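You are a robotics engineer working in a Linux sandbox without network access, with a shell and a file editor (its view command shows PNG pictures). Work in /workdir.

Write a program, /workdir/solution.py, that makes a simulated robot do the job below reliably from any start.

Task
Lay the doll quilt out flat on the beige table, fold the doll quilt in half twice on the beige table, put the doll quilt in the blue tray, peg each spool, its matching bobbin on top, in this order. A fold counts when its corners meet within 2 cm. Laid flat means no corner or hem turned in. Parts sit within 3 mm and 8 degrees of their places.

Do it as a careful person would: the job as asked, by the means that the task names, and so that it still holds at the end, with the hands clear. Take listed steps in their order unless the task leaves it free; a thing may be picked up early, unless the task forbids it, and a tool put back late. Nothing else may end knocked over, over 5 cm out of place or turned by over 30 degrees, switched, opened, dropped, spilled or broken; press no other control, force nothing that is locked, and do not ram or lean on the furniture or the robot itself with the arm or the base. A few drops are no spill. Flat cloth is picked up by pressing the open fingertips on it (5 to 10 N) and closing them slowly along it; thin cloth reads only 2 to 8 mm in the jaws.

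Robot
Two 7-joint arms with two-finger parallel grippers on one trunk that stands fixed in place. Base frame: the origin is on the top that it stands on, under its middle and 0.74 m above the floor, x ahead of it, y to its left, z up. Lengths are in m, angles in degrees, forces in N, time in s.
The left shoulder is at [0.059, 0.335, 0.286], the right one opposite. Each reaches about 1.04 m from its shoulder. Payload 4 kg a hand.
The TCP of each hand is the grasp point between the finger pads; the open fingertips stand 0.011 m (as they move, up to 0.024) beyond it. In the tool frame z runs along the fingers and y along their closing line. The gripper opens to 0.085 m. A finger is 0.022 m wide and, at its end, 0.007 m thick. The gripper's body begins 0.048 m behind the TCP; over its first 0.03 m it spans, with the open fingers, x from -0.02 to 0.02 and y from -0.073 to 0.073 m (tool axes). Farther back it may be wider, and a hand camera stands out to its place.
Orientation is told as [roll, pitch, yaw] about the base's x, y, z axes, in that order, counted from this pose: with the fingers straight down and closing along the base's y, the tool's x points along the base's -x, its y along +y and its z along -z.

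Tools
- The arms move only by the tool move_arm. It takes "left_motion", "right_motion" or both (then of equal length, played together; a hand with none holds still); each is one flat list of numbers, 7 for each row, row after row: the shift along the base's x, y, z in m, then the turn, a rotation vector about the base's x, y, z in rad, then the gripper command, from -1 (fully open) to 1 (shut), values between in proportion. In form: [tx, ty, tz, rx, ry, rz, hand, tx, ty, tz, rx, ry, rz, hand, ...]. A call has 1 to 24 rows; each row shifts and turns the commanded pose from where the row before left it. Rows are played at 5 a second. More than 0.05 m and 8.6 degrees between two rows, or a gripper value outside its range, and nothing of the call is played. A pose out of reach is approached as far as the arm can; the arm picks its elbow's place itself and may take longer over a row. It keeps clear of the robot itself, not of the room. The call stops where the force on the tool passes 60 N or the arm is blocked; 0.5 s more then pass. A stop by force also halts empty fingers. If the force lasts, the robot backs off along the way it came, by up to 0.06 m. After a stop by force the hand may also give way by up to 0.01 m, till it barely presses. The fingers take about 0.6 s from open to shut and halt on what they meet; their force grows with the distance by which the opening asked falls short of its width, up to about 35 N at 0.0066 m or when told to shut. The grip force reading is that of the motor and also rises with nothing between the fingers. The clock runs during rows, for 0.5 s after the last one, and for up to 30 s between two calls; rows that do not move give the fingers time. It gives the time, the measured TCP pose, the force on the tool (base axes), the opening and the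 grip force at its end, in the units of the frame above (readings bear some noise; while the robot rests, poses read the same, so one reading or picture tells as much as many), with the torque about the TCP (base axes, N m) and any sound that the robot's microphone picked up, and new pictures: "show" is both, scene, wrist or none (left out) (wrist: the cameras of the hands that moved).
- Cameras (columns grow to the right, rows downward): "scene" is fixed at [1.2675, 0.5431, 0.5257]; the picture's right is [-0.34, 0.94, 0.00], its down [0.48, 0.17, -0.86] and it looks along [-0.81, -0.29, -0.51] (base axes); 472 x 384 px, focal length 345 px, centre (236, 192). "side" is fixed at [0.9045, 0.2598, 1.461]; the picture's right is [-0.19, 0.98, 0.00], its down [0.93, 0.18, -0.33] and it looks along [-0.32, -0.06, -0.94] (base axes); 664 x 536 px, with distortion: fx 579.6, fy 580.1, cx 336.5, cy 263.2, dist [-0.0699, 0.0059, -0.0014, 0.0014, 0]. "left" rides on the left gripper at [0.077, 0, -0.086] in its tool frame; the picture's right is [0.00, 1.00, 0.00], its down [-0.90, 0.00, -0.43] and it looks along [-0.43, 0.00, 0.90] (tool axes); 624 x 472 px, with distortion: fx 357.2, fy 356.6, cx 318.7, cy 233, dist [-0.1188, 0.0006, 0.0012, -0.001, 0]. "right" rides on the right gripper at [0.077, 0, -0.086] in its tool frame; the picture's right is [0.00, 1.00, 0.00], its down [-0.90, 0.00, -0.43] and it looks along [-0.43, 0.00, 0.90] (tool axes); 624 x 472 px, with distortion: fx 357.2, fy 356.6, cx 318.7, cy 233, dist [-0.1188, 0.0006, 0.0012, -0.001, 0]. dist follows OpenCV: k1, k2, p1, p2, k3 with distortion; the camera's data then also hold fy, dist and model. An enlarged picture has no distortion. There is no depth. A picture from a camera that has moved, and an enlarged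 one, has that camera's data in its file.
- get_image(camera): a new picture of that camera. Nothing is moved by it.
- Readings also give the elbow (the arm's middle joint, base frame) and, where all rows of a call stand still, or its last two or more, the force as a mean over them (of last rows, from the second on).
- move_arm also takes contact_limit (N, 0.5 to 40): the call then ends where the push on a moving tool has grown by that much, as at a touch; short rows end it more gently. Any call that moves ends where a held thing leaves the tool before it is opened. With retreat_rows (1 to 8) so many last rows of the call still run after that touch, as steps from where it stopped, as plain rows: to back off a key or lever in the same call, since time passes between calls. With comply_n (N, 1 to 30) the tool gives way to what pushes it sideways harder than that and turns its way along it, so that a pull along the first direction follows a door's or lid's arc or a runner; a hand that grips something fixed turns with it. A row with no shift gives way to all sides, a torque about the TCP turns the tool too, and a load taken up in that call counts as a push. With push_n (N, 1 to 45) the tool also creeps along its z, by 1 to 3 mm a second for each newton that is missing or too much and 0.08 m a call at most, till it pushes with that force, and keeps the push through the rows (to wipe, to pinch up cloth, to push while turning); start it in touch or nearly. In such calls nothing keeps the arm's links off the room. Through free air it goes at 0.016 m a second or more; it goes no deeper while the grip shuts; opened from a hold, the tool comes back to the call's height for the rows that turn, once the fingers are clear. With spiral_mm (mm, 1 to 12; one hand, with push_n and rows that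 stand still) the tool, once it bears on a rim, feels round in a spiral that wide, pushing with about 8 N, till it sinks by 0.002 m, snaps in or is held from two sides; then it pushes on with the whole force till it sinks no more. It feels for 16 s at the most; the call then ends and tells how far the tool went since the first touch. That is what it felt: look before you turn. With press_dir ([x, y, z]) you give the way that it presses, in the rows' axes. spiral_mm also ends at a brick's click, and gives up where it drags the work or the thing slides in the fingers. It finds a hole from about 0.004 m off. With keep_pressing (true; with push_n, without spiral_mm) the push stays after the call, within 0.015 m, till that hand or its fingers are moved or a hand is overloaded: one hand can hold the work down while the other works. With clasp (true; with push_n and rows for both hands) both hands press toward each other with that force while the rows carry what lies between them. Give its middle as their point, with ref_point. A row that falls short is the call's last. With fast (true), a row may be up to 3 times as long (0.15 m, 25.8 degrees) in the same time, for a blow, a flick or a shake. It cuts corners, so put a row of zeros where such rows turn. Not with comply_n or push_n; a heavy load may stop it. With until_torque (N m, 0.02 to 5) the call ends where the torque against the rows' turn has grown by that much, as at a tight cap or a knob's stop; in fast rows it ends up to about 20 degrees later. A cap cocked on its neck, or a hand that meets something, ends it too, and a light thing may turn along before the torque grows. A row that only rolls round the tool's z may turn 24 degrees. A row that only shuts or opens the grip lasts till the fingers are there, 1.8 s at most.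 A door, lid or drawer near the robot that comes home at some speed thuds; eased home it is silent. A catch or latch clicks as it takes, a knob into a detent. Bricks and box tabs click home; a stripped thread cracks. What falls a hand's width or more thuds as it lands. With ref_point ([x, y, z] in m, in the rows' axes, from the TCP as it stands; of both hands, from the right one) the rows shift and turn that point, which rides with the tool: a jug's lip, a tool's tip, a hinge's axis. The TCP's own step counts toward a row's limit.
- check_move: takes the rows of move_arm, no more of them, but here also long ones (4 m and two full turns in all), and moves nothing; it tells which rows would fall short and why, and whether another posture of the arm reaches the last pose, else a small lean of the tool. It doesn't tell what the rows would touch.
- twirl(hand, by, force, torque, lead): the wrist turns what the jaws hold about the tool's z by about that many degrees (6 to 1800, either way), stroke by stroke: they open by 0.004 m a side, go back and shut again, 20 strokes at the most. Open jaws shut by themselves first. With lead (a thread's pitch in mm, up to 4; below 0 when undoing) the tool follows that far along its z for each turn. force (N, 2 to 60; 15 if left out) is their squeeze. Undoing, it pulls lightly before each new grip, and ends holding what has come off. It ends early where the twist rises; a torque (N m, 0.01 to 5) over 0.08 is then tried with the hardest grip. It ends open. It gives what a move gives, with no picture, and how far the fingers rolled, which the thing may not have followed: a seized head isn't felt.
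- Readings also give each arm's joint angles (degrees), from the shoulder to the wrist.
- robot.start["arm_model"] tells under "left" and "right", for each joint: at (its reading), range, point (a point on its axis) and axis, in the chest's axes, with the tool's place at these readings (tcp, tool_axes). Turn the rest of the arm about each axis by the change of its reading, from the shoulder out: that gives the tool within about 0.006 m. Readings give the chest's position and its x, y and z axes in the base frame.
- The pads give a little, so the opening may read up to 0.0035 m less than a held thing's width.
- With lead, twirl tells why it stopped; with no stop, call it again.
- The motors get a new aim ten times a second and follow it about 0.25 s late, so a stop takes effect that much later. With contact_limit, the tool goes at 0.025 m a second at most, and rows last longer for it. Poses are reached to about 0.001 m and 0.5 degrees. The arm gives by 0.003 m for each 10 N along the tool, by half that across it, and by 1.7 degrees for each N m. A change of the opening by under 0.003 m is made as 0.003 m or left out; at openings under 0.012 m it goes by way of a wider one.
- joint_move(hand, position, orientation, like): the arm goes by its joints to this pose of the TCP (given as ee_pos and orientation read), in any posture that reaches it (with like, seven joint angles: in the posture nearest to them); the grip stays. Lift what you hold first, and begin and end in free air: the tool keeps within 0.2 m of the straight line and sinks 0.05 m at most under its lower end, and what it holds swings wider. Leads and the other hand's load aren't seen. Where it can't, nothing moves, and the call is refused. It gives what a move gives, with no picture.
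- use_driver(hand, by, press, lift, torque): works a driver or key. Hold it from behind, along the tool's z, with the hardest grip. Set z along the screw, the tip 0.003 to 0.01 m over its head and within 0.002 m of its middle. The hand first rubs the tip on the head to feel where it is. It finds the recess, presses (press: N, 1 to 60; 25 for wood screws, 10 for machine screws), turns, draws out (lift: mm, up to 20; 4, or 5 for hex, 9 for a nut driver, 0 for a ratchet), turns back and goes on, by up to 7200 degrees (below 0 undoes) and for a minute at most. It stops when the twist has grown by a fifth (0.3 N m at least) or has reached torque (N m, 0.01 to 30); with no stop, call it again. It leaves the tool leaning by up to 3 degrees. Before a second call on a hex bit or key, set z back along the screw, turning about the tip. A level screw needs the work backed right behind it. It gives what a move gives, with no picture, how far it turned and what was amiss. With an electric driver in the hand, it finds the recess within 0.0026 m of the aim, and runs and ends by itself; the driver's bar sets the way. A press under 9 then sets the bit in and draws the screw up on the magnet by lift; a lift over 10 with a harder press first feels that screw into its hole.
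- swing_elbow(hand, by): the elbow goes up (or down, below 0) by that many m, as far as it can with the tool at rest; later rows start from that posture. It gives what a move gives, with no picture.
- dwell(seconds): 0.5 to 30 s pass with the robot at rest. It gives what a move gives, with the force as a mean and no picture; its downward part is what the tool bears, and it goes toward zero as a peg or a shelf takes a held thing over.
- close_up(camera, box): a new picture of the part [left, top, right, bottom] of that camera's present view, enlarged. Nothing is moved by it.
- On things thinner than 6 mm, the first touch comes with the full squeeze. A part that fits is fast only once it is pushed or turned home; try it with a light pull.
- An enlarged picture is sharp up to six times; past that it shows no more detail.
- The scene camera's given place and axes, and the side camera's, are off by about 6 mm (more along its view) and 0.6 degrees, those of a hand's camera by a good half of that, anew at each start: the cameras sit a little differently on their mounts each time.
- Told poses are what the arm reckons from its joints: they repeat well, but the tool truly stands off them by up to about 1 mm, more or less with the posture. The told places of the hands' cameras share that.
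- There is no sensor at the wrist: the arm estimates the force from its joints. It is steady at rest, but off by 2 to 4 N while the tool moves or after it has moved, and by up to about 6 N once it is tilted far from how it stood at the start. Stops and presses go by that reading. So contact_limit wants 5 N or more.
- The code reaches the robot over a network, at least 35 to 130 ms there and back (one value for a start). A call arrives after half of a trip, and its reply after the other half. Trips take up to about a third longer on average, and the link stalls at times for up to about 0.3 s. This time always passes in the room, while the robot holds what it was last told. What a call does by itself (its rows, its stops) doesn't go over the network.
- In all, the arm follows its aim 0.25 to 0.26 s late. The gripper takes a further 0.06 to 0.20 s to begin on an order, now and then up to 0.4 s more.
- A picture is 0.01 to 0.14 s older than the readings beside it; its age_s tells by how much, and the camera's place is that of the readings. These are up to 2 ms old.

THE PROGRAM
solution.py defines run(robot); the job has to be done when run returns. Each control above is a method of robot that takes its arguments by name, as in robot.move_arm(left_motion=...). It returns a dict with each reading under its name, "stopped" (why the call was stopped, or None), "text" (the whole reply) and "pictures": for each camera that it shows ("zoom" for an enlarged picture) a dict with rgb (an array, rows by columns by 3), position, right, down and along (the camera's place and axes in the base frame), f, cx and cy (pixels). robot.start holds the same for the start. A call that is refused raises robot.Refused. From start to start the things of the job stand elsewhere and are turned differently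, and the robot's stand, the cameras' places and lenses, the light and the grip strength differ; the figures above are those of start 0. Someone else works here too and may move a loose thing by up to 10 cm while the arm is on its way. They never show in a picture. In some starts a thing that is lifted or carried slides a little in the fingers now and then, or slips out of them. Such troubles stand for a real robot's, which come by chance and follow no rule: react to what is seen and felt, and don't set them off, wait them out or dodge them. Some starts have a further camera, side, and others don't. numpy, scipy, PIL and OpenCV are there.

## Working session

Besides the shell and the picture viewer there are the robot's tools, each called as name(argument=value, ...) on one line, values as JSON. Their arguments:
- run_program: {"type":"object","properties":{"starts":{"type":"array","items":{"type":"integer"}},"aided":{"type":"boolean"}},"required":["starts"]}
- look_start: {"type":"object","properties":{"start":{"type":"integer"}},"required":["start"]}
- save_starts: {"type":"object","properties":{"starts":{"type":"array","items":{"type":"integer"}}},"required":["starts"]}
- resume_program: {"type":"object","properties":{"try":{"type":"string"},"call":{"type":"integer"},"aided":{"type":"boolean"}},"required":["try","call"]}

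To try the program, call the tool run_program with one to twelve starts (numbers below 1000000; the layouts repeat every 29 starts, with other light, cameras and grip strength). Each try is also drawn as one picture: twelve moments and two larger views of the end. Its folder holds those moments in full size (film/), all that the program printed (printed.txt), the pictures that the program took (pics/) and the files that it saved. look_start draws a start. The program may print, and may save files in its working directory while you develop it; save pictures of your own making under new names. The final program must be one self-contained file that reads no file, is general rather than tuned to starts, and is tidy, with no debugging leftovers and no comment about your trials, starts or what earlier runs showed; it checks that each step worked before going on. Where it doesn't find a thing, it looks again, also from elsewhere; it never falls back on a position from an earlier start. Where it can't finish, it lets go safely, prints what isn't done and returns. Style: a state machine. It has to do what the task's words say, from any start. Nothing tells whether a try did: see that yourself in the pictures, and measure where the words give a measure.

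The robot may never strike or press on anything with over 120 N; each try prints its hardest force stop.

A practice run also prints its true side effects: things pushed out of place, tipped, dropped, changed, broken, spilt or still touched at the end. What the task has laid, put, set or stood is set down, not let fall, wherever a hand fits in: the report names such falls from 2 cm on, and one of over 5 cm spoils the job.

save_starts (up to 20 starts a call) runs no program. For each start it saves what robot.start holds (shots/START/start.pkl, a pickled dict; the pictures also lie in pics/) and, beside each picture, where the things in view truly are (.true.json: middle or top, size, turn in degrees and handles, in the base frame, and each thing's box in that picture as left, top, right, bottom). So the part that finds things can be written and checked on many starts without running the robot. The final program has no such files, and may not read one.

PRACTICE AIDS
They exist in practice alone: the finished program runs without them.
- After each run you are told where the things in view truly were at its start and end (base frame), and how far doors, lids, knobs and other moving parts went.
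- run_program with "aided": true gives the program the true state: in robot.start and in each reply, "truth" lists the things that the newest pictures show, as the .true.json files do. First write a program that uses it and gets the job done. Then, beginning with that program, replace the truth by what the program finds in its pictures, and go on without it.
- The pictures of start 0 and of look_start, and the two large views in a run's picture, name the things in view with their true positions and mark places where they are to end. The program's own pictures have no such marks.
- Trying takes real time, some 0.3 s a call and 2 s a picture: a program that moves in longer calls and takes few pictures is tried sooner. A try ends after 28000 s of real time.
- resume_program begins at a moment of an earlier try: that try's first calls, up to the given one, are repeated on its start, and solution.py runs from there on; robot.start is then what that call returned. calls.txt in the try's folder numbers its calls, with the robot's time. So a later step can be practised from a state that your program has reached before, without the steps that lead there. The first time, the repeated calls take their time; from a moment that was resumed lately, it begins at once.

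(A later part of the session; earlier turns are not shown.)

```bash
cd /workdir; wc -l src/*.py dev/*.py; cat dev/build.sh; cat src/a_core.py
```

```text
   275 src/a_core.py
   212 src/b_vision.py
   166 src/c_things.py
   154 src/d_quilt.py
    69 src/e_scene.py
   317 src/f_cloth.py
   259 src/g_parts.py
   191 src/h_job.py
    86 dev/dbg.py
    20 dev/e1.py
    49 dev/e10.py
    37 dev/e11.py
    46 dev/e12.py
    16 dev/e13.py
    21 dev/e2.py
    29 dev/e3.py
     9 dev/e4.py
    40 dev/e5.py
    36 dev/e6.py
    30 dev/e7.py
    30 dev/e8.py
    37 dev/e9.py
    11 dev/ld.py
    69 dev/lib0.py
    73 dev/lib1.py
    25 dev/lq.py
    27 dev/map.py
    16 dev/mont.py
     8 dev/qm.py
     5 dev/r_all.py
    28 dev/r_peg.py
     3 dev/sub.py
     9 dev/summ.py
    15 dev/summ2.py
    34 dev/t_cal.py
    29 dev/t_cal2.py
    24 dev/t_cal3.py
    17 dev/t_cl.py
     9 dev/t_hold.py
    19 dev/t_m.py
    34 dev/t_parts.py
     8 dev/t_q.py
     8 dev/t_q2.py
     7 dev/t_s.py
    61 dev/x1.py
    25 dev/x2.py
    23 dev/x3.py
  2716 total
#!/bin/bash
# build.sh [harness]  -> solution.py ; "final" strips the debug lines
cd /workdir
if [ "$1" = final ]; then cat src/*.py | grep -v '#DBG' > solution.py
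else cat src/*.py dev/dbg.py dev/$1.py > solution.py; fi
python3 -m py_compile solution.py && python3 -m pyflakes solution.py 2>/dev/null | head
"""Lay out the doll quilt, fold it twice, put it in the tray, then peg the spools and bobbins.

Lengths are in metres and angles in degrees, in the robot's base frame. A hand's pose is its
TCP, a yaw, and a tilt: the level vector along which the fingers lean off straight down. The
hand's camera sits on the side opposite to the yaw's direction.
"""
from contextlib import suppress
from dataclasses import dataclass
from enum import Enum

import cv2
import numpy as np
from scipy import ndimage
from scipy.spatial import cKDTree
from scipy.spatial.transform import Rotation

HANDS = ("left", "right")
SHOULDER = {"left": np.array([0.06, 0.33, 0.286]), "right": np.array([0.06, -0.33, 0.286])}
PARKING = {"left": np.array([0.46, 0.53, 0.25]), "right": np.array([0.46, -0.36, 0.25])}
ROOM_BEHIND = {"left": 0.025, "right": 0.1}
UPPER_ARM, FOREARM, WRIST_TO_TCP = 0.421, 0.314, 0.309
FULL_GAP = 0.085
CAMERA_IN_TOOL = np.array([0.077, 0.0, -0.086])
CAMERA_PITCH = 25.5
FINGER_OUTLINE = np.array([[0.0081, 0.050, 0.011], [0.0081, 0.043, 0.011],
                           [-0.0115, 0.043, 0.011], [-0.0115, 0.043, -0.015]])

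# The table that carries the robot: U runs along it, V across it away from its front edge.
TABLE_YAW = 45.0
U = np.array([np.cos(np.radians(TABLE_YAW)), np.sin(np.radians(TABLE_YAW))])
V = np.array([-U[1], U[0]])
TABLE_U, TABLE_V = (-0.53, 0.89), (-0.464, 0.336)
TABLE_RGB = np.array([198.0, 180.0, 143.0])


class Mishap(Exception):
    """A step went wrong; the hands let go and the step is tried afresh."""


# ---------------------------------------------------------------------------- geometry

def norm(v):
    return float(np.linalg.norm(v))


def unit(v):
    return np.asarray(v, float) / max(norm(v), 1e-9)


def heading(v):
    return float(np.degrees(np.arctan2(v[1], v[0])))


def along(angle):
    return np.array([np.cos(np.radians(angle)), np.sin(np.radians(angle))])


def across(v):
    return np.array([-v[1], v[0]])


def wrap(angle):
    return (angle + 180.0) % 360.0 - 180.0


def at(xy, z):
    return np.array([xy[0], xy[1], z], float)


def on_table(points, margin=0.0):
    u, v = points[..., :2] @ U, points[..., :2] @ V
    return ((u > TABLE_U[0] + margin) & (u < TABLE_U[1] - margin)
            & (v > TABLE_V[0] + margin) & (v < TABLE_V[1] - margin))


@dataclass
class Rect:
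    centre: np.ndarray
    angle: float
    size: tuple

    @property
    def axes(self):
        return np.array([along(self.angle), along(self.angle + 90)])

    def distance(self, points):
        """Distance of points from the outline, below zero inside."""
        over = abs((points[..., :2] - self.centre) @ self.axes.T) - np.array(self.size) / 2
        return np.linalg.norm(np.maximum(over, 0), axis=-1) + np.minimum(over.max(-1), 0)

    def grid(self, step):
        a, b = (np.linspace(-s / 2, s / 2, int(s / step) + 2) for s in self.size)
        return self.centre + np.stack(np.meshgrid(a, b), -1).reshape(-1, 2) @ self.axes

    def rim(self, step):
        points = self.grid(step)
        return points[self.distance(points) > -step / 4]


# ---------------------------------------------------------------------------- arms

def tool_axes(yaw, tilt=(0.0, 0.0)):
    lean = Rotation.from_rotvec(np.radians([tilt[1], -tilt[0], 0.0]))
    return (lean * Rotation.from_euler("z", yaw, degrees=True)).as_matrix() @ np.diag([-1.0, 1.0, -1.0])


def leaning(yaw, lean):
    """The tilt that turns the hand about its closing line, bringing the camera over the tips."""
    return -lean * along(yaw)


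def easy_yaw(hand, xy):
    """The yaw that leaves the last joint in the middle of its range."""
    return heading(np.asarray(xy)[:2] - SHOULDER[hand][:2]) + 180.0


def in_reach(hand, p, yaw, tilt):
    """Whether the arm takes this pose with its elbow up and room left in its joints."""
    fingers = tool_axes(yaw, tilt)[:, 2]
    wrist = p - WRIST_TO_TCP * fingers - SHOULDER[hand]
    far, out = norm(wrist), norm(wrist[:2])
    if not 0.27 < far < 0.712 or out < 0.2 or abs(wrap(yaw - easy_yaw(hand, p))) > 163:
        return False
    slope = np.arctan2(wrist[2], out) - np.arccos((far**2 + FOREARM**2 - UPPER_ARM**2) / (2 * far * FOREARM))
    forearm = at(unit(wrist[:2]) * np.cos(slope), np.sin(slope))
    elbow_out = out - FOREARM * np.cos(slope)
    return bool(forearm @ fingers > np.cos(np.radians(106)) and elbow_out > -ROOM_BEHIND[hand])


def reaching_tilt(hand, p):
    """The least lean, away from the shoulder or toward it, that brings p within reach."""
    yaw = easy_yaw(hand, p)
    for lean in sorted(range(-30, 60), key=abs):
        if in_reach(hand, p, yaw, leaning(yaw, lean)):
            return leaning(yaw, lean)
    return leaning(yaw, 45.0)


def tip_reach(gap):
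    """How far the fingertips stand beyond the TCP."""
    return float(np.interp(gap, [0.0, 0.04, 0.06, 0.08, FULL_GAP], [0.0245, 0.024, 0.0205, 0.014, 0.011]))


def hand_boxes(gap):
    """The hand as boxes (middle, half size) in the tool frame; the fingers come first."""
    tip, half = tip_reach(gap), gap / 2
    boxes = []
    for side in (-1, 1):
        boxes += [((0, side * (half + 0.004), tip - 0.007), (0.011, 0.004, 0.007)),
                  ((0, side * (half + 0.008), tip - 0.026), (0.011, 0.008, 0.012)),
                  ((0, side * (half + 0.012), tip - 0.050), (0.018, 0.020, 0.012))]
    boxes += [((0, 0, -0.066), (0.02, 0.052 + half / 2, 0.018)),
              ((0, 0, -0.19), (0.045, 0.05, 0.11)),
              ((0.072, 0, -0.105), (0.028, 0.045, 0.022))]
    return np.array(boxes, float)


def clearance(p, axes, gap, points):
    """The least distance between the hand in this pose and any of the points."""
    if not len(points):
        return 1.0
    boxes = hand_boxes(gap)
    over = abs(((points - p) @ axes)[:, None] - boxes[:, 0]) - boxes[:, 1]
    return float((np.linalg.norm(np.maximum(over, 0), axis=-1) + np.minimum(over.max(-1), 0)).min())


def grip_command(gap):
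    return float(np.clip(1 - 2 * gap / FULL_GAP, -1, 1))


class Arms:
    """Moves the two hands through way points and keeps their latest readings."""

    def __init__(self, robot):
        self.robot = robot
        self.read = robot.start
        self.grip = {h: grip_command(self.gap(h)) for h in HANDS}

    def pos(self, hand):
        return np.array(self.read[hand + "_ee_pos"], float)

    def axes(self, hand):
        turn = Rotation.from_euler("xyz", self.read[hand + "_orientation"], degrees=True)
        return turn.as_matrix() @ tool_axes(0.0)

    def gap(self, hand):
        return self.read[hand + "_finger_gap"]

    def joints(self, hand):
        return self.read[hand + "_joint angles"]

    def pose(self, hand):
        """[x, y, z, yaw, tilt x, tilt y], the yaw counted as the last joint is wound."""
        p, axes = self.pos(hand), self.axes(hand)
        tilt = unit(axes[:2, 2]) * np.degrees(np.arccos(np.clip(-axes[2, 2], -1, 1)))
        yaw = heading((tool_axes(0.0) @ tool_axes(0.0, tilt).T @ axes)[:, 1]) - 90
        wound = easy_yaw(hand, p) + self.joints(hand)[6] * (-1 if hand == "left" else 1)
        return np.array([*p, wound + wrap(yaw - wound), *tilt])

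    def play(self, rows, may_stop=False, **options):
        """Plays rows for one hand or both; tells whether they were cut short."""
        for first in range(0, len(next(iter(rows.values()))), 24):
            part = {h: np.array(r[first:first + 24], float) for h, r in rows.items()}
            self.read = self.robot.move_arm(**{h + "_motion": r.ravel().tolist() for h, r in part.items()}, **options)
            self.grip.update({h: r[-1, 6] for h, r in part.items()})
            if self.read["stopped"]:
                if may_stop or "contact_limit" in options:
                    return True
                raise Mishap(self.read["stopped"])
        return False

    def move(self, ways, step=0.045, **options):
        """Takes hands through way points: dicts with any of p, yaw, tilt and gap.

        What a way point leaves out stays as it is; the tilt "reach" is the least that serves.
        """
        now = {h: self.pose(h) for h in ways}
        axes = {h: self.axes(h) for h in ways}
        grip = dict(self.grip)
        rows = {h: [] for h in ways}
        for leg in zip(*ways.values()):
            change, count = {}, 1
            for hand, way in zip(ways, leg):
                p = np.array(way.get("p", now[hand][:3]), float)
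                middle = easy_yaw(hand, p)
                yaw = middle + wrap(way["yaw"] - middle) if "yaw" in way else now[hand][3]
                tilt = way.get("tilt", now[hand][4:])
                tilt = reaching_tilt(hand, p) if isinstance(tilt, str) else tilt
                change[hand] = np.array([*p, yaw, *tilt]) - now[hand]
                if "gap" in way:
                    grip[hand] = grip_command(way["gap"])
                count = max(count, int(np.ceil(norm(change[hand][:3]) / step - 1e-6)),
                            int(np.ceil(norm(change[hand][3:]) / 7.7)))
            for hand in ways:
                for _ in range(count):
                    now[hand] = now[hand] + change[hand] / count
                    turned = tool_axes(now[hand][3], now[hand][4:])
                    turn = Rotation.from_matrix(turned @ axes[hand].T).as_rotvec()
                    rows[hand].append([*change[hand][:3] / count, *turn, grip[hand]])
                    axes[hand] = turned
        stopped = self.play(rows, **options)
        for hand in ways:
            if not stopped and not options.get("may_stop") and norm(self.pos(hand) - now[hand][:3]) > 0.02:
                log('   SHORT', hand, self.pos(hand), now[hand].round(3), self.joints(hand), self.read['text'][:400])  #DBG
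                raise Mishap("the %s hand falls short" % hand)
        return stopped

    def go(self, hand, *ways, **options):
        return self.move({hand: ways}, **options)

    def travel(self, hand, p, yaw, tilt, height=0.15, **way):
        """Goes to a pose by rising first, swinging round the shoulder no lower than height, then sinking."""
        start, ways = self.pose(hand), []
        if norm(start[:2] - p[:2]) > 0.02 and start[2] < height - 0.01:
            start[2] = height
            ways.append(dict(p=start[:3]))
        middle = easy_yaw(hand, p)
        end = np.array([*p[:2], max(p[2], height), middle + wrap(yaw - middle), *tilt])
        radii = [norm(q[:2] - SHOULDER[hand][:2]) for q in (start, end)]
        for t in np.linspace(0, 1, 2 + int(abs(middle - easy_yaw(hand, start)) / 20))[1:]:
            q = start + t * (end - start)
            q[:2] = SHOULDER[hand][:2] + unit(q[:2] - SHOULDER[hand][:2]) * np.interp(t, [0, 1], radii)
            ways.append(dict(p=q[:3], yaw=q[3], tilt=q[4:], **way))
        if p[2] < height:
            ways.append(dict(p=p))
        self.go(hand, *ways)

    def park(self, hand):
        """Takes a hand out of the other one's way and out of its pictures."""
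        p = PARKING[hand]
        if norm(self.pos(hand) - p) > 0.08:
            self.travel(hand, p, TABLE_YAW + 180, (0.0, 0.0), gap=FULL_GAP)

    def set_gap(self, hands, gap):
        self.move({h: [dict(gap=gap)] * 3 for h in hands})
```

```bash
cd /workdir; cat src/f_cloth.py
```

```text
# ---------------------------------------------------------------------------- handling the quilt

@dataclass
class Pinch:
    """Where open fingertips press on the cloth, and how the hand shifts while they close."""
    xy: np.ndarray
    yaw: float
    width: float
    lean: float = 0.0
    shift: tuple = (0.0, 0.0)


def splay(span):
    """The lean of each hand that keeps the wrists apart when the tips are this close."""
    return {"left": np.interp(span, [0.13, 0.22], [-8.0, 0.0]), "right": np.interp(span, [0.13, 0.22], [10.0, 0.0])}


def pair(middle, z, direction, span, trail=None):
    """Way points for both hands, side by side with the left one toward the direction.

    trail is a further tilt for both; without it hands that are high up or far apart lean as their reach asks.
    """
    ways = {}
    for hand, side in zip(HANDS, (1, -1)):
        tilt = leaning(direction + 180, splay(span)[hand]) + (0.0 if trail is None else trail)
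        ways[hand] = dict(p=at(middle + side * span / 2 * along(direction), z), yaw=direction + 180,
                          tilt="reach" if trail is None and (span > 0.22 or z > 0.26) else tilt)
    return ways


class QuiltHandler:
    """Looks at, spreads, folds and carries the quilt.

    Cloth is always lifted clear and then drawn over the table as it is lowered, so that it
    comes to lie straight behind the hands.
    """

    HELD_GAP = 0.0009
    PACKET_SPAN = 0.128

    def __init__(self, arms, eyes, scene):
        self.arms, self.eyes, self.scene = arms, eyes, scene
        self.area = None
        self.untouched = False

    def look(self):
        """Finds the quilt's whole outline from above, with more pictures where one doesn't do."""
        scene = self.scene
        near = self.area.centre if scene.quilt is None else scene.quilt.centre
        spots = [self.area.centre + u * U + v * V for u, v in ((0, 0), (0.27, 0.1), (-0.3, -0.05), (0.27, -0.12))]
        hand = "left" if near @ U > self.area.centre @ U + 0.12 or near @ U < self.area.centre @ U - 0.15 else "right"
        aim, views = near, []
        for _ in range(5):
            self.arms.park(HANDS[hand == "left"])
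            offset, height = (0.11, 0.51) if hand == "right" else (0.0, 0.42)
            views.append(self.eyes.look_down(hand, aim - offset * U, height, TABLE_YAW + 180))
            scene.note_furniture(views[-1])
            quilt = find_quilt(views, near, scene)
            if quilt is not None and not len(quilt.hidden):
                scene.quilt, self.untouched = quilt, True
                show(quilt)  #DBG
                return quilt
            if quilt is None:
                hand, near, views = "left", spots[0], []
                spots.append(spots.pop(0))
            aim = near if quilt is None else 0.7 * quilt.hidden[len(quilt.hidden) // 2] + 0.3 * quilt.centre
        raise Mishap("the whole quilt doesn't show")

    def feasible(self, pinches):
        """Gives each pinch the least lean that its hand can take there; tells whether all have one."""
        obstacles = self.scene.obstacles(cloth=False)
        for hand, pinch in pinches.items():
            for lean in sorted(pinch.lean + np.arange(-30, 31, 2), key=lambda lean: abs(lean - pinch.lean)):
                tilt = leaning(pinch.yaw, lean)
                if (all(in_reach(hand, at(pinch.xy, z), pinch.yaw, tilt) for z in (0.02, 0.12))
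                        and clearance(at(pinch.xy, 0.022), tool_axes(pinch.yaw, tilt), pinch.width, obstacles) > 0.005):
                    pinch.lean = lean
                    break
            else:
                return False
        return True

    def touch(self, pinches, quilt):
        """Sets the open fingertips on the cloth, after a closer look at each spot."""
        arms, self.untouched = self.arms, False
        ways = {h: [dict(p=at(p.xy, 0.10), yaw=p.yaw, tilt=leaning(p.yaw, p.lean), gap=p.width)] for h, p in pinches.items()}
        if len(pinches) == 2:
            apart = pinches["left"].xy - pinches["right"].xy
            aside = unit(apart) * max(0.32 - norm(apart), 0.0) / 2
            for hand, side in zip(HANDS, (1, -1)):
                ways[hand].insert(0, dict(ways[hand][0], p=at(pinches[hand].xy + side * aside, 0.17)))
        else:
            (hand, only), = pinches.items()
            arms.park(HANDS[hand == "left"])
            ways[hand].insert(0, dict(ways[hand][0], p=at(only.xy, 0.17)))
        arms.move(ways)
        for hand, pinch in pinches.items():
            if norm(arms.pos(hand) - at(pinch.xy, 0.10)) > 0.006:
                raise Mishap("the %s hand doesn't get to the quilt" % hand)
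            drift = quilt.drift(self.eyes.look(hand), pinch.xy)
            if drift is not None:
                pinch.xy = pinch.xy + drift
            elif not quilt.still_at(self.eyes.last, pinch.xy):
                raise Mishap("the quilt has moved")
        arms.move({h: [dict(p=at(p.xy, 0.036), yaw=p.yaw, tilt=leaning(p.yaw, p.lean))] for h, p in pinches.items()})
        arms.move({h: [dict(p=at(p.xy, 0.005))] for h, p in pinches.items()}, step=0.005, contact_limit=6)
        mark('touch', arms)  #DBG

    def pinch(self, pinches, quilt):
        """Presses the open fingertips on the cloth and closes them along it."""
        arms = self.arms
        self.touch(pinches, quilt)
        arms.play({h: [[*np.divide(p.shift, 4), 0, 0, 0, 0, grip] for grip in np.linspace(arms.grip[h], 1, 5)[1:]]
                   + [[0, 0, 0, 0, 0, 0, 1]] for h, p in pinches.items()}, push_n=PAR.get('push', 7))
        mark('closed', arms)  #DBG
        self.check_grip(pinches)

    def check_grip(self, hands):
        for hand in hands:
            if self.arms.gap(hand) < self.HELD_GAP:
                raise Mishap("the %s hand has no cloth" % hand)

    def carry(self, pairs, step=0.045):
        self.arms.move({h: [ways[h] for ways in pairs] for h in HANDS}, step=step)
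        mark('carried', self.arms)  #DBG
        self.check_grip(HANDS)

    def held_pair(self):
        """The middle between the hands, and the direction and distance from the right one to the left."""
        left, right = (self.arms.pos(h)[:2] for h in HANDS)
        return (left + right) / 2, heading(left - right), norm(left - right)

    def release(self, hands, gap, forward=(0.0, 0.0)):
        """Opens the fingers and draws them out of the cloth, the two hands away from each other."""
        arms = self.arms
        ways = {h: [dict(gap=gap)] * 3 + [dict(p=at(arms.pos(h)[:2] + forward, z)) for z in (0.075, 0.14)] for h in hands}
        if len(hands) == 2:
            middle, direction, span = self.held_pair()
            for hand, way in pair(middle + forward, 0.2, direction, max(span, 0.32)).items():
                ways[hand].append(dict(p=way["p"], tilt="reach"))
        arms.move(ways)
        mark('released', arms)  #DBG

    def put_down(self):
        """After a mishap, lowers whatever cloth is still held onto the work area and lets go."""
        arms = self.arms
        shut = [h for h in HANDS if arms.grip[h] > 0.99]
        holding = [h for h in shut if arms.gap(h) >= self.HELD_GAP and arms.pos(h)[2] > 0.05]
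        if holding:
            shift = self.area.centre - np.mean([arms.pos(h)[:2] for h in holding], 0)
            arms.move({h: [dict(p=at(arms.pos(h), max(arms.pos(h)[2], 0.33)), tilt="reach"),
                           dict(p=at(arms.pos(h)[:2] + shift + 0.08 * V, 0.33), tilt="reach"),
                           dict(p=at(arms.pos(h)[:2] + shift - 0.1 * V, 0.05), tilt="reach")] for h in shut}, may_stop=True)
            self.scene.quilt = None
        if shut:
            self.release(shut, 0.04)

    def drape(self, quilt, skip):
        """Lifts the quilt by a corner, or the likeliest thing to one, and draws it out along its diagonal."""
        arms, hand = self.arms, "left"
        merit = (np.minimum(quilt.turn, 90) / 90 + quilt.is_hem + 4 * np.linalg.norm(quilt.outline - quilt.centre, axis=1))
        choices = []
        for i in np.argsort(-merit):
            if len(choices) <= skip and all(norm(quilt.outline[i] - c.xy) > 0.05 for c in choices):
                inward = quilt.inward_at(i)
                options = [Pinch(quilt.outline[i] + 0.038 * inward, heading(inward) + turn, 0.05) for turn in (90, -90)]
                choices += [p for p in options if self.feasible({hand: p})][:1]
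        if not choices:
            raise Mishap("no edge of the quilt is in reach")
        log('DRAPE', skip, round(choices[-1].xy @ U, 3), round(choices[-1].xy @ V, 3))  #DBG
        self.pinch({hand: choices[-1]}, quilt)
        forward = -unit(self.area.axes.sum(0))
        ways = [dict(p=at(self.area.centre + d * forward, z), yaw=heading(forward) - 90, tilt="reach")
                for d, z in ((-0.28, 0.48), (-0.23, 0.34), (0.12, 0.07), (0.21, 0.04))]
        arms.go(hand, dict(p=at(arms.pos(hand), 0.12)), dict(p=at((arms.pos(hand)[:2] + quilt.centre) / 2, 0.36), tilt="reach"), ways[0])
        mark('hanging', arms)  #DBG
        self.check_grip([hand])
        arms.go(hand, *ways[1:], step=0.035)
        self.release([hand], 0.05)
        self.scene.quilt = None

    def edge_pinches(self, edge, inset, depth, width):
        """A pinch across an edge near each of its ends, or None if the hands can't get there."""
        for give in ((0, 0), (0.025, 0), (0, 0.025), (0.05, 0), (0, 0.05)):
            spots = edge.spots(inset + give[0], inset + give[1])
            if abs(wrap(heading(spots[0] - spots[1]) - TABLE_YAW - 35)) > 90:
                spots.reverse()
            apart = spots[0] - spots[1]
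            pinches = {h: Pinch(xy + depth * edge.inward, heading(-apart), width, splay(norm(apart))[h], width / 2 * edge.inward)
                       for h, xy in zip(HANDS, spots)}
            if norm(apart) > 0.18 and self.feasible(pinches):
                return pinches
        return None

    def spread(self, quilt, edges):
        """Lifts the quilt by the best of these edges, pulls that taut and lays it down square."""
        def merit(edge, pinches):
            return min(norm(pinches["left"].xy - pinches["right"].xy), 0.28) + 0.14 * edge.hem

        grasps = [(edge, pinches) for edge in edges for pinches in [self.edge_pinches(edge, PAR.get('inset', 0.022), 0.034, 0.05)] if pinches]
        if not grasps:
            return False
        edge, pinches = max(grasps, key=lambda grasp: merit(*grasp))
        log('SPREAD', round(edge.length, 3), round(edge.hem, 2), [(round(p.xy @ U, 3), round(p.xy @ V, 3), p.lean) for p in pinches.values()])  #DBG
        self.pinch(pinches, quilt)
        arms, area = self.arms, self.area
        middle, direction, span = self.held_pair()
        forward = -np.sign(edge.inward @ across(along(direction))) * area.axes[1]
        centre = area.centre + np.clip((middle - quilt.centre) @ along(direction), -0.03, 0.03) * area.axes[0]
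        arms.move({h: [dict(p=at(arms.pos(h), 0.12))] for h in HANDS})
        self.carry([pair((middle + quilt.centre) / 2, 0.3, direction, span),
                    pair(centre - 0.08 * forward, 0.39, (direction + area.angle) / 2, span),
                    pair(centre - 0.16 * forward, 0.39, area.angle, span)])
        taut = pair(centre - 0.16 * forward, 0.39, area.angle, max(span, 0.37))
        arms.move({h: [dict(p=taut[h]["p"])] for h in HANDS}, step=0.004, contact_limit=5)
        log('stretch', round(span, 3), round(self.held_pair()[2], 3))  #DBG
        self.check_grip(HANDS)
        span = max(span, self.held_pair()[2] - 0.008)
        self.carry([pair(centre + d * forward, z, area.angle, span) for d, z in
                    ((-0.21, 0.35), (-0.18, 0.29), (0.03, 0.10), (0.145, 0.07), (0.11, 0.033))], step=0.03)
        if PAR.get('rel', 1):
            arms.move({h: [dict(p=at(arms.pos(h), 0.015))] for h in HANDS}, step=0.005, contact_limit=5)
            arms.play({h: [[*(0.045 * forward + outward * 0.004 * area.axes[0]) / 4, 0, 0, 0, 0, grip]
                           for grip in np.linspace(1, grip_command(0.05), 5)[1:]] for h, outward in zip(HANDS, (1, -1))}, push_n=5)
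        self.release(HANDS, 0.05)
        self.scene.quilt = None
        return True

    def smooth(self, quilt):
        """Presses on a whole hem and drags the quilt by it, which draws out the rucks behind."""
        arms, area = self.arms, self.area
        hems = [edge for edge in quilt.edges if edge.hem > 0.85 and edge.length > 0.29 and abs(edge.inward @ area.axes[1]) > 0.8]
        drags = []
        for edge in hems:
            spots = self.edge_pinches(edge, 0.035, 0.024, 0.02)
            forward = -np.sign(edge.inward @ area.axes[1]) * area.axes[1]
            lead = (edge.points.mean(0) - area.centre) @ forward
            if spots and lead < QUILT_SIDE / 2 + 0.03:
                drags.append((np.ptp(edge.depths) + 0.2 * lead, edge, spots, forward, lead))
        if not drags:
            return False
        _, edge, spots, forward, lead = min(drags, key=lambda drag: drag[0])
        log('SMOOTH', round(lead, 3), forward @ V)  #DBG
        self.touch(spots, quilt)
        middle, _, span = self.held_pair()
        aside = (middle - area.centre) @ area.axes[0] - np.clip((edge.points.mean(0) - area.centre) @ area.axes[0], -0.03, 0.03)
        goal = area.centre + (max(QUILT_SIDE / 2, lead + 0.055) - 0.024) * forward + aside * area.axes[0]
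        arms.play({h: [[*(way["p"] - arms.pos(h))[:2] / 7, 0, 0, 0, 0, arms.grip[h]]] * 7
                   for h, way in pair(goal, 0.0, area.angle, span + 0.008).items()}, push_n=5)
        self.release(HANDS, 0.02)
        self.scene.quilt = None
        return True

    def middle_line(self, quilt, direction, span, width):
        """Pinches on the line through the middle of the quilt's box, or None if out of reach."""
        pinches = {h: Pinch(way["p"][:2], way["yaw"], width, splay(span)[h])
                   for h, way in pair(quilt.box.centre, 0.0, direction, span).items()}
        return pinches if self.feasible(pinches) else None

    def fold_once(self, quilt):
        """Lifts the flat quilt along its middle and lays the two halves down on each other."""
        pinches = self.middle_line(quilt, quilt.box.angle, quilt.box.size[0] - 0.035, 0.05)
        if pinches is None:
            return False
        self.pinch(pinches, quilt)
        middle, direction, span = self.held_pair()
        centre, forward = self.area.centre, self.area.axes[1]
        self.carry([pair(middle, 0.05, direction, span), pair(middle - 0.04 * forward, 0.2, direction, span)]
                   + [pair(centre + d * forward, z, self.area.angle, span) for d, z in
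                      ((-0.10, 0.20), (-0.07, 0.15), (0.04, 0.05), (0.08, 0.035))], step=0.03)
        self.release(HANDS, 0.05)
        self.scene.quilt = None
        return True

    def fold_twice(self, quilt):
        """Does the same across the folded strip, the fingers trailing as they lay it down."""
        box = quilt.box
        pinches = self.middle_line(quilt, box.angle + 90 * (box.size[0] > box.size[1]), self.PACKET_SPAN, PAR.get('w2', 0.06))
        if pinches is None:
            return False
        self.pinch(pinches, quilt)
        middle, direction, span = self.held_pair()
        centre, angle, forward = self.area.centre, self.area.angle, -self.area.axes[1]
        log('fold2', box.size, box.angle, [(h, p.lean, self.arms.pos(h) @ np.c_[at(U, 0), at(V, 0)], self.arms.pose(h)[3:].round(1)) for h, p in pinches.items()])  #DBG
        self.carry([pair(middle, 0.05, direction, span), pair(middle, 0.22, direction, span)]
                   + [pair(middle + t * (centre - 0.14 * forward - middle), 0.22, direction + t * (angle - direction), span)
                      for t in (1 / 3, 2 / 3, 1)], step=0.04)
        self.carry([pair(centre + d * forward, z, angle, span, -35 * forward) for d, z in
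                    ((-0.14, 0.19), (-0.09, 0.15), (0.0, 0.065), (0.03, 0.055), (0.04, 0.04))], step=0.03)
        self.release(HANDS, 0.03, 0.05 * forward)
        self.scene.quilt = None
        return True

    def stow(self, quilt):
        """Lifts the packet by its second fold and lays it into the tray, square with the walls."""
        box, tray = quilt.box, self.scene.tray
        edge = box.centre - box.axes[1] * (box.size[1] / 2 - 0.012)
        edge = edge + box.axes[0] * quilt.middle_along(edge, box.axes[0])
        pinches = {h: Pinch(way["p"][:2], way["yaw"], 0.05, splay(self.PACKET_SPAN)[h])
                   for h, way in pair(edge, 0.0, box.angle, self.PACKET_SPAN).items()}
        if not self.feasible(pinches):
            return False
        self.pinch(pinches, quilt)
        middle, direction, span = self.held_pair()
        square = (tray.angle - TABLE_YAW + 45) % 90 - 45
        angle = TABLE_YAW + 90 + np.clip(square, -PAR.get('sq', 20), PAR.get('sq', 20))
        forward = along(angle - 90)
        start = tray.centre - 0.07 * forward
        self.carry([pair(middle, 0.05, direction, span), pair(middle + 0.1 * box.axes[1], 0.23, direction, span)]
                   + [pair(middle + 0.1 * box.axes[1] + t * (start - middle - 0.1 * box.axes[1]), 0.24, direction + t * (angle - direction),
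                           span, -35 * t**2 * along(direction + t * (angle - direction) - 90)) for t in (1 / 3, 2 / 3, 1)], step=0.04)
        self.carry([pair(tray.centre + d * forward, z, angle, span, -lean * forward) for d, z, lean in
                    ((-0.07, 0.19, 35), (-0.04, 0.155, 30), (0.05, 0.07, 20), (0.07, 0.047, 15))], step=0.03)
        self.release(HANDS, 0.035)
        return True
```

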